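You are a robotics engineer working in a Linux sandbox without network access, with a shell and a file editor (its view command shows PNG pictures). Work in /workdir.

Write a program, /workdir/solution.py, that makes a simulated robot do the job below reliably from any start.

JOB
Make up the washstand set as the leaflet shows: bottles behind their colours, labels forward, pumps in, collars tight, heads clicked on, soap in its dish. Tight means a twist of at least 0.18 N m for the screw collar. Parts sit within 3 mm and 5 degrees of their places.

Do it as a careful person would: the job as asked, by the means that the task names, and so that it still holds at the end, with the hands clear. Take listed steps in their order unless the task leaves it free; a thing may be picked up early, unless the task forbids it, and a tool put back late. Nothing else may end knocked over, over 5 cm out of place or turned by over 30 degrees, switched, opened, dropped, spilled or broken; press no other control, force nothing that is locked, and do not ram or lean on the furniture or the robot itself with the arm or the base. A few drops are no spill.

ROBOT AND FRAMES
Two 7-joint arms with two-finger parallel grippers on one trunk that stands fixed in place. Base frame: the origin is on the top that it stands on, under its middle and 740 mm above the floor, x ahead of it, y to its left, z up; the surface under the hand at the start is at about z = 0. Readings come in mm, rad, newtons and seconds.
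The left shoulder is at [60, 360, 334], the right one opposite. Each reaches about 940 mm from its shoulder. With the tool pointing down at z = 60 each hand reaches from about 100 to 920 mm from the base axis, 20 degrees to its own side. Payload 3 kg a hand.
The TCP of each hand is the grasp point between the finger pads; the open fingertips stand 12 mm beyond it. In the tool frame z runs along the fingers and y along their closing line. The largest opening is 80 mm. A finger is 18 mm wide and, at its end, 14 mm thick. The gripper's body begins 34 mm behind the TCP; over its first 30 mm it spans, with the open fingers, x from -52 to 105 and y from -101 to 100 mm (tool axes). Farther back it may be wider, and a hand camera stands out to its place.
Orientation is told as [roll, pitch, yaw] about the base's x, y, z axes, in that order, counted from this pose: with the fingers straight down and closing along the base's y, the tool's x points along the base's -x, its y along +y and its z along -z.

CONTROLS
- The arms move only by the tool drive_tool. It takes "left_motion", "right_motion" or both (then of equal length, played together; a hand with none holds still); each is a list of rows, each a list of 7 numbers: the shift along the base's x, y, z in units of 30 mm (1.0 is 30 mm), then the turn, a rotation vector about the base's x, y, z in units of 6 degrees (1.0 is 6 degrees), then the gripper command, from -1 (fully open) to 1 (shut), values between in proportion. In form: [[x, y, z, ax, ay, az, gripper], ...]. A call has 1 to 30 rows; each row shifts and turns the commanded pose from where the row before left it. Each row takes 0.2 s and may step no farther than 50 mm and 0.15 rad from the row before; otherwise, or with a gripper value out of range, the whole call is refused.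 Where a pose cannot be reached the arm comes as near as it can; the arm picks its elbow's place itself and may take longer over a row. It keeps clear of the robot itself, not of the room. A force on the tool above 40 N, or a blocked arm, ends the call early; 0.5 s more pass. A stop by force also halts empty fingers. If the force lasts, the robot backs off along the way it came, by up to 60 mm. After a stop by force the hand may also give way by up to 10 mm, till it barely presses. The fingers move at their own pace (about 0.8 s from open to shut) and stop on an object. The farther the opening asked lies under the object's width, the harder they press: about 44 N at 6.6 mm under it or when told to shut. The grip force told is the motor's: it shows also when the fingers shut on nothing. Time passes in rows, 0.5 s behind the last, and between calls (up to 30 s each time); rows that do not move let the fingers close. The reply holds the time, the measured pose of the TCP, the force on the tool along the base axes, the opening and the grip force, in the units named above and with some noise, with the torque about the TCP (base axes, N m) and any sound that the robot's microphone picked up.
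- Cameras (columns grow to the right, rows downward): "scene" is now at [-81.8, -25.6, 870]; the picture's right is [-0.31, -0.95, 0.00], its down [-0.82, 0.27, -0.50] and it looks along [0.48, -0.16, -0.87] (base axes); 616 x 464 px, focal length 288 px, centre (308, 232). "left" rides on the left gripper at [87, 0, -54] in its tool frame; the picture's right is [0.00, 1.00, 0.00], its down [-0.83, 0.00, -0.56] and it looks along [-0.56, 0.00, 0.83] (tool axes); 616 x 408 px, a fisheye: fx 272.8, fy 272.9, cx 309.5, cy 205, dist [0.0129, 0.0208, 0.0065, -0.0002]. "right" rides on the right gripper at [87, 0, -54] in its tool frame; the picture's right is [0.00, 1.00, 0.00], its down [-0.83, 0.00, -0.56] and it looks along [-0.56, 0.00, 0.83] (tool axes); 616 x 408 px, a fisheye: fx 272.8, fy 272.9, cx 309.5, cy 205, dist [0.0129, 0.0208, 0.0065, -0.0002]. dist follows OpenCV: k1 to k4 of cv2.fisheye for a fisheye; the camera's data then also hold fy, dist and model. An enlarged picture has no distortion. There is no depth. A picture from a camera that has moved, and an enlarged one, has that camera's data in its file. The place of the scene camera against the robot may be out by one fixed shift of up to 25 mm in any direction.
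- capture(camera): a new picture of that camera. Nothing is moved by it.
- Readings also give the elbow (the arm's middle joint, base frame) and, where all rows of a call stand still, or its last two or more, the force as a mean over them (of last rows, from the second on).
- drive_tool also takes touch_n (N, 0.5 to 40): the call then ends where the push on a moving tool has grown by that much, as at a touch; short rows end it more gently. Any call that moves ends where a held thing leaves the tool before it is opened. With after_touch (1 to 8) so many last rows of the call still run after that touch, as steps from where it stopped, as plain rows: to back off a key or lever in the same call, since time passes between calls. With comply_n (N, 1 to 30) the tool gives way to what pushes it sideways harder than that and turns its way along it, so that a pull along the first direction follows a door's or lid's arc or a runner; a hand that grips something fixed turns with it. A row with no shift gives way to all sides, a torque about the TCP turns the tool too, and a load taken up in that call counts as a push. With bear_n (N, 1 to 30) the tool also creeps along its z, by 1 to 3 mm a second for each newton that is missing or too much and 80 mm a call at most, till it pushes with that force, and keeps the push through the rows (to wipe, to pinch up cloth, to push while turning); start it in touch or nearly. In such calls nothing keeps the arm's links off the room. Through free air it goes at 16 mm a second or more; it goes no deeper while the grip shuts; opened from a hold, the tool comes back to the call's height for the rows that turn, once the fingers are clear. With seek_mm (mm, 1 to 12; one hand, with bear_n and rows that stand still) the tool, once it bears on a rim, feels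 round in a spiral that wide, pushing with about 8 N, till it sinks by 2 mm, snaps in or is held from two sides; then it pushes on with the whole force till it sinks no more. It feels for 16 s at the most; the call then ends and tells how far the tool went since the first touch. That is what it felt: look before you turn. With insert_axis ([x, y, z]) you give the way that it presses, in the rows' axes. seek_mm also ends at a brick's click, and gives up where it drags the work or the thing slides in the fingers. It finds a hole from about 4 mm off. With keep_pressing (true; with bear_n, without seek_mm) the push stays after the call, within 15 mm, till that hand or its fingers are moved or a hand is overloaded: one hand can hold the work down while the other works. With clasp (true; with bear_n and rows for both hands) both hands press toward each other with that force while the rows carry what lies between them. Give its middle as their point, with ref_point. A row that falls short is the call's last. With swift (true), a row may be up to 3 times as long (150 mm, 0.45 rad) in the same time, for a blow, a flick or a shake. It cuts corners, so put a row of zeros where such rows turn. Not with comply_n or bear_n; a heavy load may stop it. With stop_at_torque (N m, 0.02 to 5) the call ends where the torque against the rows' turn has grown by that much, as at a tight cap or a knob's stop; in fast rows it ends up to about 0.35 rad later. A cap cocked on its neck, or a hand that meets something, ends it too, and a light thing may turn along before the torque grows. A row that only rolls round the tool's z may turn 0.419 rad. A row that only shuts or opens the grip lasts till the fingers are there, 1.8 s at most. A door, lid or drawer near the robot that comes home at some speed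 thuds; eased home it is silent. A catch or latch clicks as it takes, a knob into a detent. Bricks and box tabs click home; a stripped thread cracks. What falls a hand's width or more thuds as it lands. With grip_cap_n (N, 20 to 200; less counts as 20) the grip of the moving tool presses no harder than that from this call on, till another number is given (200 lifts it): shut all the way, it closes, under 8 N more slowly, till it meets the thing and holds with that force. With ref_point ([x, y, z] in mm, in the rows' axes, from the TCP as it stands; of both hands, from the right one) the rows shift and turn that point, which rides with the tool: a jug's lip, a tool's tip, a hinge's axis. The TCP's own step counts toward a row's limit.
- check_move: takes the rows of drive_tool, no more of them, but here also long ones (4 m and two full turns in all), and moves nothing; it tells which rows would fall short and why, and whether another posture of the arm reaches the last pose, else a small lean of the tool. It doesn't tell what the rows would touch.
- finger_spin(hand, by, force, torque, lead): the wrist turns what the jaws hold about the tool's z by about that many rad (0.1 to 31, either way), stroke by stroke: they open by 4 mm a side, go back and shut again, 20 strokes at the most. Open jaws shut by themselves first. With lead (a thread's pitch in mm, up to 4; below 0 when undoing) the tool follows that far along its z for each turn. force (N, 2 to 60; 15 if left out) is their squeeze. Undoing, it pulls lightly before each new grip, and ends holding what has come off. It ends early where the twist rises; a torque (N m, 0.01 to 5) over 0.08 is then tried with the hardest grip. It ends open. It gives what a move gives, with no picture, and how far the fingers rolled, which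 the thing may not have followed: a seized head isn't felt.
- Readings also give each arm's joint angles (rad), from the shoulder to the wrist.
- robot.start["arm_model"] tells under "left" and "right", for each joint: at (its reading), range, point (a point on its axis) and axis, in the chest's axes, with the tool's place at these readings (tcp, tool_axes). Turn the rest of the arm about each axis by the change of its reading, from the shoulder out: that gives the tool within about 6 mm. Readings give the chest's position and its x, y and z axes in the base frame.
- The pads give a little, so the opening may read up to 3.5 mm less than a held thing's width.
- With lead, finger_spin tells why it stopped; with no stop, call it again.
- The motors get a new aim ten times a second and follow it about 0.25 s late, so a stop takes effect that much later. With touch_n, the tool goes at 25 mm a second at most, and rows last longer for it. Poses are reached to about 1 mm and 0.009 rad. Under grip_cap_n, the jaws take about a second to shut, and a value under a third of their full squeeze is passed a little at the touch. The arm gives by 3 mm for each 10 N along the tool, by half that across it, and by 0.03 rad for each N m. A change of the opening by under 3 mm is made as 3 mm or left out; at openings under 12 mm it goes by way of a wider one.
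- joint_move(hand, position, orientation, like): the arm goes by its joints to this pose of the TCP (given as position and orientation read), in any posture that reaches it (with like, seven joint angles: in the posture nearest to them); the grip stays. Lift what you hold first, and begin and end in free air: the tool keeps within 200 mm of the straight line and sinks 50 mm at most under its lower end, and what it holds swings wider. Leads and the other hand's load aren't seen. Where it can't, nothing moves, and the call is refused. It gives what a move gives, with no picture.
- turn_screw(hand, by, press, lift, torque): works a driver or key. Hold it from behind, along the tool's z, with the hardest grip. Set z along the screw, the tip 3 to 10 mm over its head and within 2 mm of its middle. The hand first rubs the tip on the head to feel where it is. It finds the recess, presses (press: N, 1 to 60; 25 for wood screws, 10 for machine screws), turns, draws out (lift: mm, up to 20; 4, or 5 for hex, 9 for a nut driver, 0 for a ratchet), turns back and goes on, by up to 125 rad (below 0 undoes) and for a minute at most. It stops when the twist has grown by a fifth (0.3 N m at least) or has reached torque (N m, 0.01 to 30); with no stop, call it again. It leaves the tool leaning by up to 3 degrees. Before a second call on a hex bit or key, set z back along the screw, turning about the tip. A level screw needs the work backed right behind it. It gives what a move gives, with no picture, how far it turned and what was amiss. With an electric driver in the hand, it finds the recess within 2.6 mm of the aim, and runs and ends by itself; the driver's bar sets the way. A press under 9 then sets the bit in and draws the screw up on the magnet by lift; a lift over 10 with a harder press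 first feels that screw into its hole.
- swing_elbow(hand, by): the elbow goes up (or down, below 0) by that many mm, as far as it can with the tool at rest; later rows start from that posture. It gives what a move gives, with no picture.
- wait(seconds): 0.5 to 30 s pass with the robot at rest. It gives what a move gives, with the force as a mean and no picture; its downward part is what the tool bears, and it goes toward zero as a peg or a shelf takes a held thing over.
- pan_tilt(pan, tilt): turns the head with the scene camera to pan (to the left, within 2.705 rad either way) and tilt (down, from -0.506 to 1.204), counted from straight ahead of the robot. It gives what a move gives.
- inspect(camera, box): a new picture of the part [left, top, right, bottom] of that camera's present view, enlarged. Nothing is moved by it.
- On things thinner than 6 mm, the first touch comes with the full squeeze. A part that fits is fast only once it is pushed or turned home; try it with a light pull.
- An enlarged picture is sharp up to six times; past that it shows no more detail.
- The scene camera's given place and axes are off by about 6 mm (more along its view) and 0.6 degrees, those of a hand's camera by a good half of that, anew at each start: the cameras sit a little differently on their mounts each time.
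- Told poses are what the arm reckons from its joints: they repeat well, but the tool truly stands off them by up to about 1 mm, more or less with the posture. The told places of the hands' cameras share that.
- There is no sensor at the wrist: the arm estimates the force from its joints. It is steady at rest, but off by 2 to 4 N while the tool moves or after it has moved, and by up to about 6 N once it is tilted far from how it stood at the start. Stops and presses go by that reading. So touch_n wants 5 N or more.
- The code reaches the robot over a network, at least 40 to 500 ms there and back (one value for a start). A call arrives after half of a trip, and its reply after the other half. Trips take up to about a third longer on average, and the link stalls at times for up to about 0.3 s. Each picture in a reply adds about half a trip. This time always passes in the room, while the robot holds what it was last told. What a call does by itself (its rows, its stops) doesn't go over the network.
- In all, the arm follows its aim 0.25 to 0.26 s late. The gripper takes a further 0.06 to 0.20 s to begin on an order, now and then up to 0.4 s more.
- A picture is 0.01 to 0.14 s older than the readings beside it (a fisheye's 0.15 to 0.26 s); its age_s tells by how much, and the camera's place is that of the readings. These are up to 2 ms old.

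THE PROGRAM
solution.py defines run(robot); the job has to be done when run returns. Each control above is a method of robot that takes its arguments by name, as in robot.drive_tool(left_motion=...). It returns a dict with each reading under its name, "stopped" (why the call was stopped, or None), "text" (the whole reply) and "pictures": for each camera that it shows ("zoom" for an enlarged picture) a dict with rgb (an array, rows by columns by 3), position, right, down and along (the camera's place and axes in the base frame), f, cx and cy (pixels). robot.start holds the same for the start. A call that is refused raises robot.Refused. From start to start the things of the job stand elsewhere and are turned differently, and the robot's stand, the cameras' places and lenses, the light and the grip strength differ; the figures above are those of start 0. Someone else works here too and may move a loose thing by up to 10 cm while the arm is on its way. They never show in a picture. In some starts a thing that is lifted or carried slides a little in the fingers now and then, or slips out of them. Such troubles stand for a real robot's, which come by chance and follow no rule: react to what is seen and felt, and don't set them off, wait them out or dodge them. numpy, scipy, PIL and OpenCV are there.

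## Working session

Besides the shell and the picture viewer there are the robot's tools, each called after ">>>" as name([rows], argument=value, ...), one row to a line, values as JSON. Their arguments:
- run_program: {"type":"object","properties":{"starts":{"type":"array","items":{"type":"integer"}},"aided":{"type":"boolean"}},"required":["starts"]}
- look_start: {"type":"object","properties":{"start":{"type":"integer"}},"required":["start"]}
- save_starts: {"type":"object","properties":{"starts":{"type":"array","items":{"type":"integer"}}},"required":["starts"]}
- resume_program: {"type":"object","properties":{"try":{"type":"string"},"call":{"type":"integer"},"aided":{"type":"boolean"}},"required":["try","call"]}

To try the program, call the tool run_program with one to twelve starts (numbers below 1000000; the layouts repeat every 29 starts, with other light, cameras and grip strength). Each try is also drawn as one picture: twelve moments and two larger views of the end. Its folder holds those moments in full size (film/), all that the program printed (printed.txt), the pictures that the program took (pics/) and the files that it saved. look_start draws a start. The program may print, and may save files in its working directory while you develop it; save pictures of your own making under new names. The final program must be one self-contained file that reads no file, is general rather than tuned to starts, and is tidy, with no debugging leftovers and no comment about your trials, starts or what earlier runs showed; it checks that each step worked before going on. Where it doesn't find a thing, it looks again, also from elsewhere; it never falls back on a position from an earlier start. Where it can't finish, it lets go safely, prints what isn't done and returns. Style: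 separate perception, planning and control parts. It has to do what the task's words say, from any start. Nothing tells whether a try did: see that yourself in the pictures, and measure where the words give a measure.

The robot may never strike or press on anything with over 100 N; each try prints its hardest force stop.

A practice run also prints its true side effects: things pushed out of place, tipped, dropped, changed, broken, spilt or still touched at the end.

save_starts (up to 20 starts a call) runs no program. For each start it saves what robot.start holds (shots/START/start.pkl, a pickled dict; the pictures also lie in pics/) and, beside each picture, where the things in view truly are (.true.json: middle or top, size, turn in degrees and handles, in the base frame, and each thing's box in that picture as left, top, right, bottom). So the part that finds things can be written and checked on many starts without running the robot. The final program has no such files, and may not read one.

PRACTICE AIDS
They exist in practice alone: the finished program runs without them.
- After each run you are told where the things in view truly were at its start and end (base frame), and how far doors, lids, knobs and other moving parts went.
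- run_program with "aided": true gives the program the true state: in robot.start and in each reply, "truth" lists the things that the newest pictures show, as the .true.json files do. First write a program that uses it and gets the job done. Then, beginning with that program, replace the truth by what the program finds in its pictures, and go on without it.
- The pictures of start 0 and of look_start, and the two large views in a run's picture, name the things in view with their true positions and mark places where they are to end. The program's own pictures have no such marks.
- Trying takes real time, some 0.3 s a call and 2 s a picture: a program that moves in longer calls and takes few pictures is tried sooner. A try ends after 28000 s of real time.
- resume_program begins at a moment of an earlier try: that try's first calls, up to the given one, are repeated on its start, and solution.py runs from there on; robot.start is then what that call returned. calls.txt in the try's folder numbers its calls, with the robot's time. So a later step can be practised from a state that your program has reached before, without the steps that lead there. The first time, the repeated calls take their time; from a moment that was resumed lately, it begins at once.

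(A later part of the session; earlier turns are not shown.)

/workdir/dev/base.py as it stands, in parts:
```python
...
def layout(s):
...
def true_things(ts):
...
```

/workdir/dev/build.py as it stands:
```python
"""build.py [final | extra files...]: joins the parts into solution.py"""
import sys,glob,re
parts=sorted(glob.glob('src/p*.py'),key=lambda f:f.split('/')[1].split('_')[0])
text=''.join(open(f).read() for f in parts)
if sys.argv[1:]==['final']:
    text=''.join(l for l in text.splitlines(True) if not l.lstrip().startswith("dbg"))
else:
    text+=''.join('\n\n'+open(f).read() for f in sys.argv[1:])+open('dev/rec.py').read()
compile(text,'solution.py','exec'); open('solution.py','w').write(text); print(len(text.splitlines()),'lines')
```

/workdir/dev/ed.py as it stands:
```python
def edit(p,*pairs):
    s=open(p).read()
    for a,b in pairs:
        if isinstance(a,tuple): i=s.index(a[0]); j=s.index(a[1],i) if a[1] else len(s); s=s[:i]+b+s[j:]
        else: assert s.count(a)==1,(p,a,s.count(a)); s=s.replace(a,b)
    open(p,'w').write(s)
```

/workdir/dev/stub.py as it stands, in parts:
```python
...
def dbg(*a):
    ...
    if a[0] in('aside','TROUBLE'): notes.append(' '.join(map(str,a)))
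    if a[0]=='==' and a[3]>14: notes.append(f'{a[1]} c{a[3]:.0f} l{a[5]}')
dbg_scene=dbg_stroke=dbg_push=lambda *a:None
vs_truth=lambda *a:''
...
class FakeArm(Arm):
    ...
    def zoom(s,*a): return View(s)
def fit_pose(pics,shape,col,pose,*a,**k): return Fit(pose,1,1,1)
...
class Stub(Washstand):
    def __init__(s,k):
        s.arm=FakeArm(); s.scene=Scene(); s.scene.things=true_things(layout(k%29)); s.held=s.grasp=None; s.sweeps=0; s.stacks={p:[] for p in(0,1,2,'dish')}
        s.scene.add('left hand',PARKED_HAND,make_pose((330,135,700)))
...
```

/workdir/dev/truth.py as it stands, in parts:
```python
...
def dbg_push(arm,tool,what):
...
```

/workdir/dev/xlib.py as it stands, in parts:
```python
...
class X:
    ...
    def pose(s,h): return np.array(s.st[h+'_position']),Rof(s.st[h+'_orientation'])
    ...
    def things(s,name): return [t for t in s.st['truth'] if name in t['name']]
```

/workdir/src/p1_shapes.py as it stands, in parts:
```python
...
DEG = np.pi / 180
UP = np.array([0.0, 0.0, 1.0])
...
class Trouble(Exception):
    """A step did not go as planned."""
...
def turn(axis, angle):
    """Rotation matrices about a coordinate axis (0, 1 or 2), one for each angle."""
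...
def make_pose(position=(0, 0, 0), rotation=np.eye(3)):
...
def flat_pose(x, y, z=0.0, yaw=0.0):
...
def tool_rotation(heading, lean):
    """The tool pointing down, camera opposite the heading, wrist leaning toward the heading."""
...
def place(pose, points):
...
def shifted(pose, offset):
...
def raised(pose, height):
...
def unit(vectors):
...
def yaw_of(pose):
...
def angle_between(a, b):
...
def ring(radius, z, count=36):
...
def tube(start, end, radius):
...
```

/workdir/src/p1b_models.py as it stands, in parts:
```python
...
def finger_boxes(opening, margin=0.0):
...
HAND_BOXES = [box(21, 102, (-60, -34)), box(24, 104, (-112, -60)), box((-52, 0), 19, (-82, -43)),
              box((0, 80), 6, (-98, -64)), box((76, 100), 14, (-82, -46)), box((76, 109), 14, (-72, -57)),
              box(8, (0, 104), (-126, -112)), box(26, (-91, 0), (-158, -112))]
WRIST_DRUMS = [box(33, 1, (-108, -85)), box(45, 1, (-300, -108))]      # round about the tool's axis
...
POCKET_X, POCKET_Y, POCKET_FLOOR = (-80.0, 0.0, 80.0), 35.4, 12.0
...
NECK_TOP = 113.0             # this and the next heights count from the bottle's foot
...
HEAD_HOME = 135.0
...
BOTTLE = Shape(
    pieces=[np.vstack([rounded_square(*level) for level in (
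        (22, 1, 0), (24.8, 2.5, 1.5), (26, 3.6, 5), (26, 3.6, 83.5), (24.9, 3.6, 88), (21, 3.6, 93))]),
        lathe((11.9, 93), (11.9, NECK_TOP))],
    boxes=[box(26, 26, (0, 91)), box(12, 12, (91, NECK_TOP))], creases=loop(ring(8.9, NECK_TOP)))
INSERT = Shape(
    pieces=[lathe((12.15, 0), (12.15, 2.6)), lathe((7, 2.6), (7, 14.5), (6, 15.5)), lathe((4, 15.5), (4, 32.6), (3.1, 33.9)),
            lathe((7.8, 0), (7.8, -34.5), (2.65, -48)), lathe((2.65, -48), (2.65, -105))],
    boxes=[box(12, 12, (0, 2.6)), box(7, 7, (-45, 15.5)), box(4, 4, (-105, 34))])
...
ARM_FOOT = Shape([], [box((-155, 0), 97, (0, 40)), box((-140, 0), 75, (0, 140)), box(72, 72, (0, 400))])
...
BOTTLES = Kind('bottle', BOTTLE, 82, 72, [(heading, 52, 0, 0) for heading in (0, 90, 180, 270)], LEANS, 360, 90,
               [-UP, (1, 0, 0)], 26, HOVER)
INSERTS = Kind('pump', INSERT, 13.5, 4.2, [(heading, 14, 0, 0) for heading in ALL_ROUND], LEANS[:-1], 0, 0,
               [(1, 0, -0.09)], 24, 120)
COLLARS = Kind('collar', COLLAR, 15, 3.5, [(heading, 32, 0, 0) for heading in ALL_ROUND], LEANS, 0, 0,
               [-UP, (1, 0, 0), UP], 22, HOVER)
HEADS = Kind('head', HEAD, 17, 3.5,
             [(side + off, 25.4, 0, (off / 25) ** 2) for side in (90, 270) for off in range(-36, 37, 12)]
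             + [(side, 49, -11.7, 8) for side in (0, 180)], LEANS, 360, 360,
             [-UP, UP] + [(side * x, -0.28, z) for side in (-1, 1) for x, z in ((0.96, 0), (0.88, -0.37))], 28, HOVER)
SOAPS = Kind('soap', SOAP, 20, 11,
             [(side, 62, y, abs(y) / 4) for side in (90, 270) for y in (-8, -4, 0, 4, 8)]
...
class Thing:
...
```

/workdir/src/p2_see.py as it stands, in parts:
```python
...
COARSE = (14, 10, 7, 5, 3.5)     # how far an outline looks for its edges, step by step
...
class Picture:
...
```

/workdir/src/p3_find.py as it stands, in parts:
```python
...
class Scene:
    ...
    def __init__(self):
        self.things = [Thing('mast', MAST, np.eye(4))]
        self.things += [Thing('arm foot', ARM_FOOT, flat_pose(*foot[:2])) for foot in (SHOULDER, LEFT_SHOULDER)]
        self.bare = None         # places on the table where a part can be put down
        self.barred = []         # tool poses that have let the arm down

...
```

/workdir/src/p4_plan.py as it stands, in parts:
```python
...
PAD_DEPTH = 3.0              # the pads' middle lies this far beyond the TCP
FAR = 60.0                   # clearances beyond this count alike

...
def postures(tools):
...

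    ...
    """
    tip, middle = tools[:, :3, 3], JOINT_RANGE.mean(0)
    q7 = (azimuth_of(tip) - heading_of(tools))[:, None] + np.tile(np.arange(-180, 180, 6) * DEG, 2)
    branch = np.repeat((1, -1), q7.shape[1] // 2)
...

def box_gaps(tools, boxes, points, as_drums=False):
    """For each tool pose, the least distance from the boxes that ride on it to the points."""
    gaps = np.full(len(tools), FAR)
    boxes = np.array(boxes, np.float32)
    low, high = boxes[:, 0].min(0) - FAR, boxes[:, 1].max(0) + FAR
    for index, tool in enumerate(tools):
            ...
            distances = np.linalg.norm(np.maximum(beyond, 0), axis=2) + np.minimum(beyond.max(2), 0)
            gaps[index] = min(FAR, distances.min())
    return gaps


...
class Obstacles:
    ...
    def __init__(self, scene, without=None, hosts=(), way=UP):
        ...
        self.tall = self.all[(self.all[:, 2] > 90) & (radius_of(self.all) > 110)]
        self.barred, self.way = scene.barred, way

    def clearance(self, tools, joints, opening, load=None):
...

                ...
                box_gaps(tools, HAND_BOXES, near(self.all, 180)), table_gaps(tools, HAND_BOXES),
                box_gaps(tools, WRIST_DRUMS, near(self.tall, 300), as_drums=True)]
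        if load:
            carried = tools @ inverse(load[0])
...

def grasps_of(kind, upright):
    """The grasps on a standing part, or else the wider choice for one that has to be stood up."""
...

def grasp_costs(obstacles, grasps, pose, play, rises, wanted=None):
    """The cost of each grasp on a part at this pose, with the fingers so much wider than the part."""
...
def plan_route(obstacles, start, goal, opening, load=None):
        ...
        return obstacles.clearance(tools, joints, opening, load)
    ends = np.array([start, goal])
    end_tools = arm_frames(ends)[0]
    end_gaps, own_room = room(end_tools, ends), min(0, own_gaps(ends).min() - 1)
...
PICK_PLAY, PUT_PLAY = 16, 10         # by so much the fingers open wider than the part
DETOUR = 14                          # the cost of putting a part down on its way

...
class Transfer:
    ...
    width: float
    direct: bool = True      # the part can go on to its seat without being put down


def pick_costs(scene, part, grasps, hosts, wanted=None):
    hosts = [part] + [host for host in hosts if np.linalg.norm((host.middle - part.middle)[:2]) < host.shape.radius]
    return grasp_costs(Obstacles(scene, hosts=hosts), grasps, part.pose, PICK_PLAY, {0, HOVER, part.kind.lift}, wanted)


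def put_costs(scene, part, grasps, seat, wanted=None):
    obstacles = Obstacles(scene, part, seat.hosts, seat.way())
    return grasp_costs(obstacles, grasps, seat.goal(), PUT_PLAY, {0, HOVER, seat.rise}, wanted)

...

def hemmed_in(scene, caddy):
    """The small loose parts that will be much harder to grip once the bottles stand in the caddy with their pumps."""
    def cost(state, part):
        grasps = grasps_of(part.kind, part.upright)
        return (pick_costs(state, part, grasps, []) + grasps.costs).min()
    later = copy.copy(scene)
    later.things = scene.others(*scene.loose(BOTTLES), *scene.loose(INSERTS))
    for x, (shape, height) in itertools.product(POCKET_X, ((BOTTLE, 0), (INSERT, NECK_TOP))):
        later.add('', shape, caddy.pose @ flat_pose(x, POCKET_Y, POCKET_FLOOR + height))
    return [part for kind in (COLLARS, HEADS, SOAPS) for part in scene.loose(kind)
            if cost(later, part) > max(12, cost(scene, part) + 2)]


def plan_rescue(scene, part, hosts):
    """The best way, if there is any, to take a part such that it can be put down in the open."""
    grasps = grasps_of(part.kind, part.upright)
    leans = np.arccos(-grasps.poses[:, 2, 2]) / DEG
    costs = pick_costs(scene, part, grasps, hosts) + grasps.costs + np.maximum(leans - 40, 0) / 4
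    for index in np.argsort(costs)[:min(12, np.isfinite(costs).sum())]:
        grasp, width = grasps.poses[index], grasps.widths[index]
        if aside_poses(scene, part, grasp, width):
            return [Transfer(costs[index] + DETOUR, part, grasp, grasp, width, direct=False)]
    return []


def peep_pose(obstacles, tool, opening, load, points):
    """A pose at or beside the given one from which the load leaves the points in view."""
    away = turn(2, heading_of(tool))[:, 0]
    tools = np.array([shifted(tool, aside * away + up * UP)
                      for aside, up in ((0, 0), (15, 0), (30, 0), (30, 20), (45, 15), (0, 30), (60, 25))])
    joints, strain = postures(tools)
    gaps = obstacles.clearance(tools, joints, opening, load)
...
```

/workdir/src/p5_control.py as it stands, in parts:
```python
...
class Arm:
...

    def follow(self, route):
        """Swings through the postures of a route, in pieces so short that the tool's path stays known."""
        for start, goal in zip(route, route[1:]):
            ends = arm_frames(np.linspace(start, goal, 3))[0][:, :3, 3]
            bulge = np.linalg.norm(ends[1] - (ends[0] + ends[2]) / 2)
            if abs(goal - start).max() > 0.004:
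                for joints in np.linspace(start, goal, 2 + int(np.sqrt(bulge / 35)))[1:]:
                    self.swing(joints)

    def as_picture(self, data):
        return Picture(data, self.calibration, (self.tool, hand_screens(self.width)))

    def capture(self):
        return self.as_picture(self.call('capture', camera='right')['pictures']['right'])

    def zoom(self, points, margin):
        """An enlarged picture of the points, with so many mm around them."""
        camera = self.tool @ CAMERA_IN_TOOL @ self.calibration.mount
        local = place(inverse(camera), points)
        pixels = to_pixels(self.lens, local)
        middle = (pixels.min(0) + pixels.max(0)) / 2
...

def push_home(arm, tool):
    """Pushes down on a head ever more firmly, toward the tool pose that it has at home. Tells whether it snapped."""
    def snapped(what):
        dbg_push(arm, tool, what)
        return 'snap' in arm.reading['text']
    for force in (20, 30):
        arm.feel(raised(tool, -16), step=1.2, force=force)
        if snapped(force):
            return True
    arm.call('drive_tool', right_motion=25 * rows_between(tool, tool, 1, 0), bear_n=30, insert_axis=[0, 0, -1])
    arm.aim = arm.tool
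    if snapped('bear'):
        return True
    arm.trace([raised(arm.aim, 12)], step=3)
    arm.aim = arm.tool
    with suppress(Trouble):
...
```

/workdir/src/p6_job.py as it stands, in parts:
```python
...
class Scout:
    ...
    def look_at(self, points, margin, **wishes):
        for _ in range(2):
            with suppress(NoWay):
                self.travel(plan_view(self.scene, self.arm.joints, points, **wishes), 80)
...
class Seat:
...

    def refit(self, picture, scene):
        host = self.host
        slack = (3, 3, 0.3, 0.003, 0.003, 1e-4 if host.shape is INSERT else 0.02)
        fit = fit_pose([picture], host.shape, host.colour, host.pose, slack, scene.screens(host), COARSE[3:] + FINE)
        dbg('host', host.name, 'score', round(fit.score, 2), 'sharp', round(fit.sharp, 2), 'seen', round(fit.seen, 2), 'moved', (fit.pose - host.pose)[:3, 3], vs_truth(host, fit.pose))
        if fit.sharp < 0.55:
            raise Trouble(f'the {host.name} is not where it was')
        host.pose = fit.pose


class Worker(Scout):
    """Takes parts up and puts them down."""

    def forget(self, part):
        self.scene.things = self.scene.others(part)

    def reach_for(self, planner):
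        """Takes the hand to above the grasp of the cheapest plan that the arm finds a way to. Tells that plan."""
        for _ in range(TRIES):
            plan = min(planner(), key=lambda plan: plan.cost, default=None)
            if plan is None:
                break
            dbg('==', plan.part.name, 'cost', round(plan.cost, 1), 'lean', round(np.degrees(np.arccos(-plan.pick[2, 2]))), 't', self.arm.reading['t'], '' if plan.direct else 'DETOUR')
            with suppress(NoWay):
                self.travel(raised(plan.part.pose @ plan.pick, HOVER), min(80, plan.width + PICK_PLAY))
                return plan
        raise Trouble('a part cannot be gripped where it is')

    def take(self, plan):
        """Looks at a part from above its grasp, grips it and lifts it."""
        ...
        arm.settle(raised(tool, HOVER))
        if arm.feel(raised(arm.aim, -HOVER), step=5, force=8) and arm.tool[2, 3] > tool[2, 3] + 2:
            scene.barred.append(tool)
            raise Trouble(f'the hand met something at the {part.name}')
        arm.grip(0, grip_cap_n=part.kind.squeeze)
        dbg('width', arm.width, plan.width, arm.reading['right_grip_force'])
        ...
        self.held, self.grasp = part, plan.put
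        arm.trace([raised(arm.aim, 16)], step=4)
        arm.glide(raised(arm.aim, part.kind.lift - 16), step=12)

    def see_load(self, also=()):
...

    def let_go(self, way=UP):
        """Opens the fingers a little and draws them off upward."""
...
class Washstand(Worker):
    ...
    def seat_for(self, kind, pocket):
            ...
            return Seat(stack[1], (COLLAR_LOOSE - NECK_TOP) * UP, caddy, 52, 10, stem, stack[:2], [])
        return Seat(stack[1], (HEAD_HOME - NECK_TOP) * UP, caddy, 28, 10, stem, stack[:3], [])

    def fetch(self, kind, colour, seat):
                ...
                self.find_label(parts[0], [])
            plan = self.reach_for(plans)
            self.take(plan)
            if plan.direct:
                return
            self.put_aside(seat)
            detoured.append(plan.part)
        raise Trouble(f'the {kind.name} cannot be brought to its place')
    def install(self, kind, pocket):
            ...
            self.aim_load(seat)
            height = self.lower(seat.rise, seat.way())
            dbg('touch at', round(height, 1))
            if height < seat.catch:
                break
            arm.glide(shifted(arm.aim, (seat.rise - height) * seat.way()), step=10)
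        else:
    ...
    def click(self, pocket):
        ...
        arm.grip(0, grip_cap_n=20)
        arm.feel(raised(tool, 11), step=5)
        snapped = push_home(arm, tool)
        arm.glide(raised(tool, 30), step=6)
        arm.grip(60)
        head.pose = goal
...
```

View /workdir/tmp/d.png

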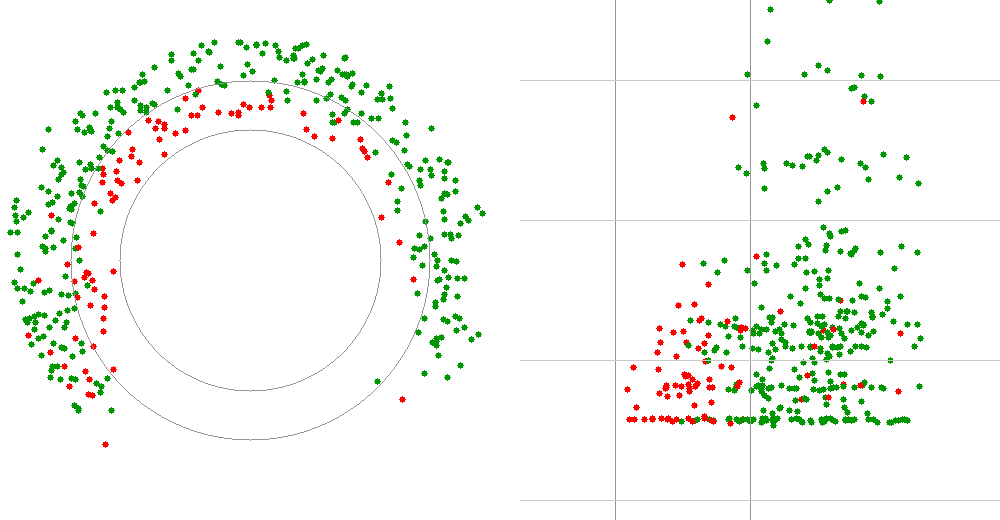

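```bash
cd /workdir && cat > tmp/e1.py <<'E'
exec(open('dev/ed.py').read())
edit('src/p4_plan.py',
("FAR = 60.0 ","FOOT_ROOM = 26.0             # the robot refuses to bring its hand nearer than this to the arm's foot\nFAR = 60.0 "),
("        self.barred, self.way = scene.barred, way\n","        self.foot, self.barred, self.way = skins([scene.foot]), scene.barred, way\n"),
("                box_gaps(tools, WRIST_DRUMS, near(self.tall, 300), as_drums=True)]\n",
 "                box_gaps(tools, HAND_BOXES, near(self.foot, 180)) - FOOT_ROOM,\n                box_gaps(tools, WRIST_DRUMS, near(self.tall, 300), as_drums=True)]\n"),
("    ends = np.array([start, goal])\n","    start = np.clip(start, JOINT_RANGE[0] + 0.015, JOINT_RANGE[1] - 0.015)\n    ends = np.array([start, goal])\n"),
)
s=open('src/p4_plan.py').read()
s=s.replace("def box_gaps(tools, boxes, points, as_drums=False):","def box_gaps(tools, boxes, points, as_drums=False, far=FAR):").replace("    gaps = np.full(len(tools), FAR)\n    boxes","    gaps = np.full(len(tools), far)\n    boxes").replace("boxes[:, 0].min(0) - FAR, boxes[:, 1].max(0) + FAR","boxes[:, 0].min(0) - far, boxes[:, 1].max(0) + far").replace("gaps[index] = min(FAR, distances.min())","gaps[index] = min(far, distances.min())").replace("near(self.foot, 180)) - FOOT_ROOM","near(self.foot, 180), far=FAR + FOOT_ROOM) - FOOT_ROOM")
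open('src/p4_plan.py','w').write(s)
edit('src/p3_find.py',
("""        self.things += [Thing('arm foot', ARM_FOOT, flat_pose(*foot[:2])) for foot in (SHOULDER, LEFT_SHOULDER)]
""","""        self.foot = self.add('arm foot', ARM_FOOT, flat_pose(*SHOULDER[:2]))
        self.add('arm foot', ARM_FOOT, flat_pose(*LEFT_SHOULDER[:2]))
"""))
edit('src/p5_control.py',
(('''    def follow(self, route):''','''    def as_picture'''),'''    def follow(self, route):
        """Swings through the postures of a route, in pieces so short that the tool's path stays known.

        If the arm falls short, it goes back the way it came.
        """
        passed = []
        try:
            for start, goal in zip(route, route[1:]):
                ends = arm_frames(np.linspace(start, goal, 3))[0][:, :3, 3]
                bulge = np.linalg.norm(ends[1] - (ends[0] + ends[2]) / 2)
                if abs(goal - start).max() > 0.004:
                    for joints in np.linspace(start, goal, 2 + int(np.sqrt(bulge / 35)))[1:]:
                        passed.append(self.joints)
                        self.swing(joints)
        except NoWay:
            for joints in reversed(passed):
                self.swing(joints)
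            raise

'''),
(("def push_home(",None),'''def push_home(arm, tool):
    """Pushes down on a head ever more firmly, toward the tool pose that it has at home. Tells whether it snapped.

    The push slants a little toward the shoulder, since the arm gives outward under a load.
    """
    inward = unit((SHOULDER - tool[:3, 3]) * (1, 1, 0))
    for force, step in ((24, 1.2), (37, 1.2), (40, 3)):
        arm.trace([raised(tool, 11)], step=5)
        with suppress(Trouble):
            arm.feel(shifted(tool, 3 * inward - 17 * UP), step, force)
        dbg_push(arm, tool, force)
        if 'snap' in arm.reading['text']:
            return True
    return False
'''))
edit('src/p6_job.py',
(('''    def refit(self, picture, scene):''','''class Worker'''),'''    def refit(self, picture, scene):
        """Fits the host anew. If it stands out too little for that, a thing next to it has to be seen in its place."""
        for thing in [self.host] + self.hosts[::-1]:
            slack = (3, 3, 0.3, 0.003, 0.003, 1e-4 if thing.kind in (INSERTS, COLLARS) else 0.02)
            fit = fit_pose([picture], thing.shape, thing.colour, thing.pose, slack, scene.screens(thing),
                           COARSE[3:] + FINE)
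            dbg('host', thing.name, 'score', round(fit.score, 2), 'sharp', round(fit.sharp, 2), 'seen', round(fit.seen, 2), 'moved', (fit.pose - thing.pose)[:3, 3], vs_truth(thing, fit.pose))
            if fit.sharp > 0.6:
                thing.pose = fit.pose
                return
        raise Trouble(f'the {self.host.name} is not where it was')


'''),
('''        if arm.feel(raised(arm.aim, -HOVER), step=5, force=8) and arm.tool[2, 3] > tool[2, 3] + 2:
            scene.barred.append(tool)
            raise Trouble(f'the hand met something at the {part.name}')
''','''        touched = arm.feel(raised(arm.aim, -HOVER), step=5, force=8)
        if distances(arm.tool, tool) > (3.5 if touched else 6):
            scene.barred.append(tool)
            raise Trouble(f'the hand did not get down to the {part.name}')
'''),
('''    def let_go(self, way=UP):''','''    def grope(self, seat):
        """Lowers the load into its seat. If it lands on the rim, it is lifted and tried a little aside, all round."""
        arm = self.arm
        height = self.lower(seat.rise, seat.way())
        over, rise = raised(arm.aim, 4), height + 4
        for angle in heading_of(over) + np.array((0, 180, 60, 240, 120, 300)) * DEG:
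            dbg('touch at', round(height, 1))
            if height < seat.catch:
                break
            arm.trace([raised(arm.aim, 4), shifted(over, 1.7 * turn(2, angle)[:, 0])], step=4)
            height = self.lower(rise)
        return height

    def let_go(self, way=UP):'''),
('''            height = self.lower(seat.rise, seat.way())
            dbg('touch at', round(height, 1))
            if height < seat.catch:
                break
            arm.glide(''','''            height = self.grope(seat)
            if height < seat.catch:
                break
            arm.glide('''),
('''        for _ in range(TRIES):
            self.aim_load(seat)''','''        for _ in range(2):
            self.aim_load(seat)'''),
('''            plan = self.reach_for(plans)
''','''            try:
                plan = self.reach_for(plans)
            except Trouble:
                self.forget(*parts)
                raise
'''),
('''    def forget(self, part):
        self.scene.things = self.scene.others(part)''','''    def forget(self, *parts):
        self.scene.things = self.scene.others(*parts)'''),
('''        arm.feel(raised(tool, 11), step=5)
''',''),
("        arm.glide(raised(tool, 30), step=6)\n","        arm.glide(raised(arm.aim, 30), step=6)\n"),
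("        return Seat(stack[1], (HEAD_HOME - NECK_TOP) * UP, caddy, 28, 10, stem, stack[:3], [])",
 "        return Seat(stack[1], (HEAD_HOME - NECK_TOP) * UP, caddy, 28, 10, np.vstack([stem, ring(13, 5, 4)]), stack[:3], [])"),
)
edit('dev/stub.py',("s.scene.things=true_things(layout(k%29));","s.scene.things=true_things(layout(k%29)); s.scene.foot=s.scene.things[-2];"))
E
python3 tmp/e1.py && grep -a 'scene:' runs/016_start6/dbg.txt | head -1 | cut -c1-700; dev/par.sh dev/stub.py 12 6 13 0 | sed 's/out[0-9]*\/[0-9]*s; //g' | cut -c1-700; cat dev/t_held.py
```

```text
[79] scene: leaflet [  2.2   1.3 -18. ] yaw -0.2; caddy [-1.7 -0.5  0. ] yaw 0.0; stand [-0.6  0.6  0. ] yaw -0.2; pump [-1.  -0.2 -0.5]; pump [-0.5  0.6 -0.3]; pump [-1.3  0.3 -0.4]; yellow bottle [-1.2  0.2 -0. ] yaw -0.1; green bottle [-0.9 -0.7 -0.5] yaw -0.0; purple bottle [-1.9 -0.  -0.5] yaw 90.3; soap [-14.8   9.5 -14.4] yaw 0.1; collar [-1.7  1.5 -0. ]; collar [-0.8  0.5  0.2]; collar [-1.1  0.1  0.1]; head [-1.6  0.7 -0.6] yaw 0.0; head [-0.8  1.8 -0.9] yaw -0.1; head [-1.6  1.6 -0.9] yaw -0.1 ('yellow', 'green', 'purple')
Traceback (most recent call last):
  File "/workdir/dev/stub.py", line 71, in <module>
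    w=Stub(k); w.make_up(); print=_print; print(k,f'{time.time()-t0:.0f}s',len(w.scene.bare),'; '.join(notes),flush=True)
               ~~~~~~~~~^^
  File "src/p6_job.py", line 613, in make_up
    self.work()
    ~~~~~~~~~^^
  File "src/p6_job.py", line 590, in work
    self.install(kind, pocket)
    ~~~~~~~~~~~~^^^^^^^^^^^^^^
  File "src/p6_job.py", line 442, in install
    self.fetch(kind, self.colours[pocket] if kind is BOTTLES else None, seat)
    ~~~~~~~~~~^^^^^^^^^^^^^^^^^^^^^^^^^^^^^^^^^^^^^^^^^^^^^^^^^^^^^^^^^^^^^^^
  File "/workdir/dev/stub.py", line 59, in fetch
    s.y0=yaw_of(s.scene.loose(kind,colour)[0].pose); return super().fetch(kind,colour,seat)
                ~~~~~~~~~~~~~~~~~~~~~~~~~~^^^
IndexError: list index out of range
13 37s 62 collar c21 l20; soap c17 l3; rrt 0s; out7/1s
0 55s 210 soap c16 l10; rrt FAIL 8s; rrt FAIL 8s; out7/1s
"""fit_held on logged pictures, with made-up slips: error at the part's foot"""
exec(open('dev/base.py').read())
import re
rng=np.random.default_rng(0); R={}
for d in sys.argv[1:]:
    L,P,txt=cal_of(d)
    for m in re.finditer(r'\[(\d+)\] held (\w+)',txt):
        p=[p for p in P if p.call==int(m[1])][0]; tool=p.hand[0]
        if not p.truth: continue
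        th=true_things([t for t in p.truth if t['tilt']<1]); c=[t for t in th if t.name.startswith(m[2])]
        if not c: continue
        t=min(c,key=lambda t:np.linalg.norm(place(t.pose,(0,0,t.kind.grip_height))-tool[:3,3])); bl=[u.screen for u in th if u is not t]
        if np.linalg.norm(place(t.pose,(0,0,t.kind.grip_height))-tool[:3,3])>15 or (os.environ.get('K') and t.kind.name!=os.environ['K']): continue
        foot=np.array((0,0,t.shape.bounds[0,2])); true=t.pose
        # the fingers centre the part
        off=place(inverse(tool),place(true,(0,0,t.kind.grip_height)))[1]; true=shifted(true,-off*tool[:3,1])
        for slide,sw in [(0,0),(0,0),(rng.uniform(2,9),0)]+[(rng.uniform(0,6),rng.choice((-1,1))*rng.uniform(3,15)) for _ in range(3)]:
            slip=make_pose((0,0,PAD_DEPTH),turn(1,-sw*DEG))@make_pose((0,0,-PAD_DEPTH))
            nominal=tool@slip@inverse(tool)@shifted(true,rng.normal(0,0.5,3)+slide*UP)
            t.pose=nominal; t0=time.time(); f=fit_held(p,t,inverse(nominal)@tool,bl); e=place(f.pose,foot)-place(true,foot)
            R.setdefault((t.kind.name,'swivel' if sw else 'slide' if slide else 'none'),[]).append((f.sharp,np.linalg.norm(e[:2]),abs(e[2]),tilt_of(f.pose)/DEG,time.time()-t0))
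            if np.linalg.norm(e[:2])>3.5 or f.sharp<0.65: print(d[-10:],m[0],f'slide {slide:.0f} sw {sw:.0f} score {f.score:.2f} sharp {f.sharp:.2f} e',e,f'tilt {tilt_of(f.pose)/DEG:.1f}')
for k,v in sorted(R.items()):
    v=np.array(v); print(k,len(v),'sharp min/med',v[:,0].min().round(2),np.median(v[:,0]).round(2),'xy med/max',np.median(v[:,1]).round(1),v[:,1].max().round(1),'z',v[:,2].max().round(1),'tilt',np.median(v[:,3]).round(1),v[:,3].max().round(1),'s',v[:,4].mean().round(2))
```

```bash
cd /workdir && cat > tmp/d13.py <<'E'
exec(open('dev/base.py').read())
sc=Scene(); sc.things=true_things(layout(12)); sc.foot=sc.things[-2]
c=min(sc.loose(COLLARS),key=lambda t:radius_of(t.middle)); ob=Obstacles(sc,hosts=[c]); az=azimuth_of(c.middle); print(c.middle,az/DEG)
for lean in (-40,-30,-20,-10,0,10,20,27,34,41,48,54,62,70):
    row=[]
    for h in (0,20,40,90,140,160,180,200,220,270,320,340):
        R=tool_rotation(az+h*DEG,lean*DEG); z=max(15,3.5+9*np.cos(lean*DEG)+9.5*abs(np.sin(lean*DEG))); T=make_pose(c.pose[:3,3]+z*UP-3*R[:,2],R); Ts=np.array([T,raised(T,55)]); q,st=postures(Ts)
        g=ob.clearance(Ts,q,48); f=box_gaps(Ts,HAND_BOXES,ob.foot).min()-26
        row.append(f'{"-" if np.isinf(st[0]) else "+"}{"-" if np.isinf(st[1]) else "+"}{f:4.0f}'+(f'/{g.min():3.0f}' if np.isfinite(st).all() else '    '))
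    print(f'{lean:4}',*row)
E
python3 tmp/d13.py
```

```text
[ 173.  -395.     9.2] -17.209557520547897
 -40 -- -48     -- -48     -- -47     -- -46     +-  -0     +-   5     +-  10     --   5     --  -1     -- -46     -- -44     -- -46    
 -30 -- -48     -- -49     -- -48     -- -49     +-  -8     +-  -7     +-  -2     +-  -7     +-  -9     -- -48     -- -49     -- -49    
 -20 -- -41     -- -44     -- -48     -- -45     -- -18     +- -16     ++ -14/-14 +- -18     -- -16     -- -47     -- -48     -- -45    
 -10 -- -29     -- -31     -- -48     -- -45     -- -21     +- -24     +- -23     +- -24     -- -24     -- -47     -- -48     -- -35    
   0 -- -27     -- -30     -- -37     -- -45     -- -32     -- -33     -- -32     -- -31     -- -32     -- -47     -- -32     -- -30    
  10 -- -27     -- -29     -- -34     -- -45     -- -48     -- -37     -- -39     -- -39     -- -48     -- -48     -- -33     -- -31    
  20 -- -34     -- -34     -- -29     -- -47     -- -48     -- -44     -- -41     -- -46     -- -48     -- -45     -- -33     -- -37    
  27 -- -35     -- -34     -- -28     -- -47     -- -47     -- -47     -- -48     -- -47     -- -48     -- -47     -- -29     -- -32    
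  34 -- -30     -- -29     -- -22     -- -50     -- -49     -- -47     -- -50     -- -48     -- -46     -- -47     -- -25     -- -30    
  41 -- -24     -- -22     -- -19     -- -46     -- -44     -- -48     -- -49     -- -48     -- -47     -- -46     -- -18     -- -24    
  48 -- -11     -- -13     -- -12     -- -47     -- -49     -- -50     -- -50     -- -48     -- -46     -- -48     -- -12     -- -11    
  54 --   1     --  -2     --  -2     -- -40     -- -45     -- -46     -- -47     -- -47     -- -48     -- -43     --  -3     --  -2    
  62 ++  16/-11 +-  13     +-   9     -- -38     -- -48     -- -48     -- -48     -- -47     -- -46     -- -39     +-   9     +-  13    
  70 ++  32/-18 ++  28/-18 ++  19/-18 -- -38     -- -50     -- -47     -- -50     -- -49     -- -48     -- -40     ++  20/-18 ++  27/-18
```

```bash
cd /workdir && cat > tmp/e1.py <<'E'
exec(open('dev/ed.py').read())
edit('src/p4_plan.py',
(("def grasps_of(","def grasp_costs"),'''def grasps_of(kind, upright, cramped=False):
    """The grasps on a standing part, or the wider choice for one that has to be stood up or is hard to get at."""
    leans, depths = (kind.leans, (0,)) if upright else (range(-140, 141, 10), (0, 4))
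    offsets = (0,)
    if cramped:
        leans, depths, offsets = range(-32, 57, 4) if upright else leans, (0, 4), (-6, 6)
    spout = np.vstack([tube((0, -y, 17.8), (0, -y - 1, 17.8), 3.3) for y in range(13, 36, 3)])
    rows, families = [], {}
    for (heading, width, y, cost), lean, depth, offset in itertools.product(kind.grips, leans, depths, offsets):
        rotation = tool_rotation(heading * DEG, lean * DEG)
        height = max(kind.grip_height, kind.tip_floor + 9 * np.cos(lean * DEG) + 9.5 * abs(np.sin(lean * DEG)))
        if abs(lean) > 90:       # from beneath, on a part that is upside down
            height = kind.shape.bounds[1, 2] - 1.5 + 9 * np.cos(lean * DEG) - 9.5 * abs(np.sin(lean * DEG))
        pads = (0, y, height) + offset * turn(2, heading * DEG)[:, 0]
        pose = make_pose(pads - (PAD_DEPTH + depth) * rotation[:, 2], rotation)
        if kind is HEADS and y == 0 and box_gaps(pose[None], finger_boxes(width), spout)[0] < 1:
            continue
        mirrored = kind.symmetry == 180 and heading >= 180
        family = (heading % kind.symmetry if kind.symmetry else 0, -y if mirrored else y, lean, depth, offset)
        rows.append((pose, width, families.setdefault(family, len(families)),
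                     cost + (lean / 18) ** 2 * upright + depth / 2))
    return Grasps(*map(np.array, zip(*rows)))


'''),
("""    direct: bool = True      # the part can go on to its seat without being put down
""","""    direct: bool = True      # the part can go on to its seat without being put down
    cramped: bool = False    # the hand has room only close to the grasp

    @property
    def hover(self):
        return LOW_HOVER if self.cramped else HOVER

    @property
    def lift(self):
        return LOW_HOVER if self.cramped else self.part.kind.lift
"""),
("""def pick_costs(scene, part, grasps, hosts, wanted=None):""","""def pick_costs(scene, part, grasps, hosts, wanted=None, cramped=False):"""),
("""    return grasp_costs(Obstacles(scene, hosts=hosts), grasps, part.pose, PICK_PLAY, {0, HOVER, part.kind.lift}, wanted)""",
 """    rises = (0, LOW_HOVER) if cramped else {0, HOVER, part.kind.lift}
    return grasp_costs(Obstacles(scene, hosts=hosts), grasps, part.pose, PICK_PLAY, rises, wanted)"""),
("DETOUR = 14 ","LOW_HOVER = 10\nDETOUR = 14 "),
(("def hemmed_in(","def peep_pose"),'''def hemmed_in(scene, caddy):
    """The small loose parts that will be much harder to grip once the bottles stand in the caddy with their pumps."""
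    def cost(state, part):
        grasps = grasps_of(part.kind, part.upright)
        return (pick_costs(state, part, grasps, []) + grasps.costs).min()
    later = copy.copy(scene)
    later.things = scene.others(*scene.loose(BOTTLES), *scene.loose(INSERTS))
    for x, (shape, height) in itertools.product(POCKET_X, ((BOTTLE, 0), (INSERT, NECK_TOP))):
        later.add('', shape, caddy.pose @ flat_pose(x, POCKET_Y, POCKET_FLOOR + height))
    return [part for kind in (COLLARS, HEADS, SOAPS) for part in scene.loose(kind)
            if cost(later, part) > 12 and cost(later, part) >= cost(scene, part) + 2]


def plan_rescue(scene, part, hosts):
    """The best ways, if there are any, to take a part such that it can be put down in the open."""
    plans = []
    for cramped in (False, True):
        if cramped and (any(plan.cost < 2 * DETOUR + 10 for plan in plans) or part.pose[2, 3] > 100):
            break
        grasps = grasps_of(part.kind, part.upright, cramped)
        leans = np.arccos(-grasps.poses[:, 2, 2]) / DEG
        costs = pick_costs(scene, part, grasps, hosts, cramped=cramped) + grasps.costs + np.maximum(leans - 40, 0) / 4
        for index in np.argsort(costs)[:min(12, np.isfinite(costs).sum())]:
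            grasp, width = grasps.poses[index], grasps.widths[index]
            if aside_poses(scene, part, grasp, width):
                plans.append(Transfer(costs[index] + DETOUR + 10 * cramped, part, grasp, grasp, width, False, cramped))
                break
    return plans


'''),
("""    tip, middle = tools[:, :3, 3], JOINT_RANGE.mean(0)
""","""    if len(tools) > 300:
        return tuple(map(np.concatenate, zip(*map(postures, np.array_split(tools, 2)))))
    tip, middle = tools[:, :3, 3], JOINT_RANGE.mean(0)
"""))
edit('src/p6_job.py',
("""                self.travel(raised(plan.part.pose @ plan.pick, HOVER), min(80, plan.width + PICK_PLAY))
""","""                if plan.cramped:
                    self.confirm(plan.part, self.look_at(plan.part.corners, 15))
                self.travel(raised(plan.part.pose @ plan.pick, plan.hover), min(80, plan.width + PICK_PLAY))
"""),
("'' if plan.direct else 'DETOUR')","'' if plan.direct else 'DETOUR', 'CRAMPED' * plan.cramped)"),
(("    def take(self, plan):","        if distances(arm.tool, tool) > (3.5"),'''    def confirm(self, part, picture):
        """Fits a loose part anew. If it isn't about where it was, it is forgotten."""
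        fit = fit_pose([picture], part.shape, part.colour, part.pose, resting_slack(part.kind, part.pose),
                       self.scene.screens(part), COARSE[1:] + FINE)
        dbg('take', part.name, 'score', round(fit.score, 2), 'sharp', round(fit.sharp, 2), 'seen', round(fit.seen, 2), 'moved', round(distances(fit.pose, part.pose), 1), vs_truth(part, fit.pose))
        if (fit.score < LIKELY or fit.sharp < 0.6 or angle_between(fit.pose, part.pose) > 12 * DEG
                or np.linalg.norm(place(fit.pose, part.shape.middle) - part.middle) > 8):
            self.forget(part)
            raise Trouble(f'the {part.name} is not where it was')
        part.pose = fit.pose

    def take(self, plan):
        """Looks at a part from above its grasp, grips it and lifts it."""
        arm, scene, part = self.arm, self.scene, plan.part
        self.confirm(part, arm.zoom(part.corners, 15))
        tool = part.pose @ plan.pick
        arm.settle(raised(tool, plan.hover))
        touched = arm.feel(raised(arm.aim, -plan.hover), step=5, force=8)
'''),
("""        arm.trace([raised(arm.aim, 16)], step=4)
        arm.glide(raised(arm.aim, part.kind.lift - 16), step=12)
""","""        lifted = raised(arm.aim, plan.lift)
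        arm.trace([raised(arm.aim, min(16, plan.lift))], step=4)
        arm.glide(lifted, step=12)
"""),
)
edit('dev/stub.py',("s.y0=yaw_of(s.scene.loose(kind,colour)[0].pose);","s.y0=yaw_of((s.scene.loose(kind,colour)+[s.caddy])[0].pose);"),("notes.append(f'{a[1]} c{a[3]:.0f} l{a[5]}')","notes.append(f'{a[1]} c{a[3]:.0f} l{a[5]} {a[8][:1]}{a[9][:1]}')"))
E
python3 tmp/e1.py && dev/par.sh dev/stub.py 12 6 | sed 's/out[0-9]*\/[0-9]*s; //g' | cut -c1-900
```

```text
12 41s 277 collar c48 l28 DC; aside collar [184. -72.   0.] 0; soap c24 l0 D; aside soap [200. -40.   0.] 0
6 79s 158 rrt FAIL 7s; rrt FAIL 8s; rrt FAIL 8s; rrt 2s; rrt 2s; out14/1s
```

```bash
cd /workdir; ls; ls src dev runs; wc -l src/*; python3 dev/build.py dev/truth.py; wc -l solution.py
```

```text
dev
mont.py
pics
runs
shots
solution.py
src
src_v1
start0
tmp
dev:
ba.py
ba2.py
base.py
build.py
colstat.py
draw.py
e0.npy
ed.py
kin0.py
look_hand.py
m_bottle.py
m_mast.py
m_rest.py
measure.py
ml.py
par.sh
probe.py
rec.py
scan.py
show.py
stub.py
t_cal.py
t_find.py
t_fit.py
t_held.py
t_id.py
t_label.py
t_lay.py
t_maps.py
t_pink.py
t_plan.py
t_route.py
t_soap.py
truth.py
x2.py
x3.py
x4.py
x5.py
x6.py
xlib.py
y1.py
z1.py
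z2.py

runs:
002_start1
003_start0
004_start0
005_start0
006_start0
007_start0
008_start0
009_start0
009_start12
010_start0
010_start1
010_start2
010_start3
010_start4
010_start5
010_start6
010_start7
010_start8
010_start9
011_start10
011_start11
011_start12
011_start13
011_start14
011_start15
011_start16
011_start17
011_start18
011_start19
012_start0
013_start0
014_start0
014_start12
014_start13
014_start15
014_start3
014_start7
015_start1
015_start2
015_start3
015_start4
015_start5
015_start6
015_start7
015_start8
016_start0
016_start12
016_start13
016_start6
017_start6
018_start0
019_start6
020_start12
020_start6

src:
p1_shapes.py
p1b_models.py
p2_see.py
p3_find.py
p4_plan.py
p5_control.py
p6_job.py
   189 src/p1_shapes.py
   137 src/p1b_models.py
   277 src/p2_see.py
   240 src/p3_find.py
   531 src/p4_plan.py
   206 src/p5_control.py
   631 src/p6_job.py
  2211 total
2274 lines
2274 solution.py
```

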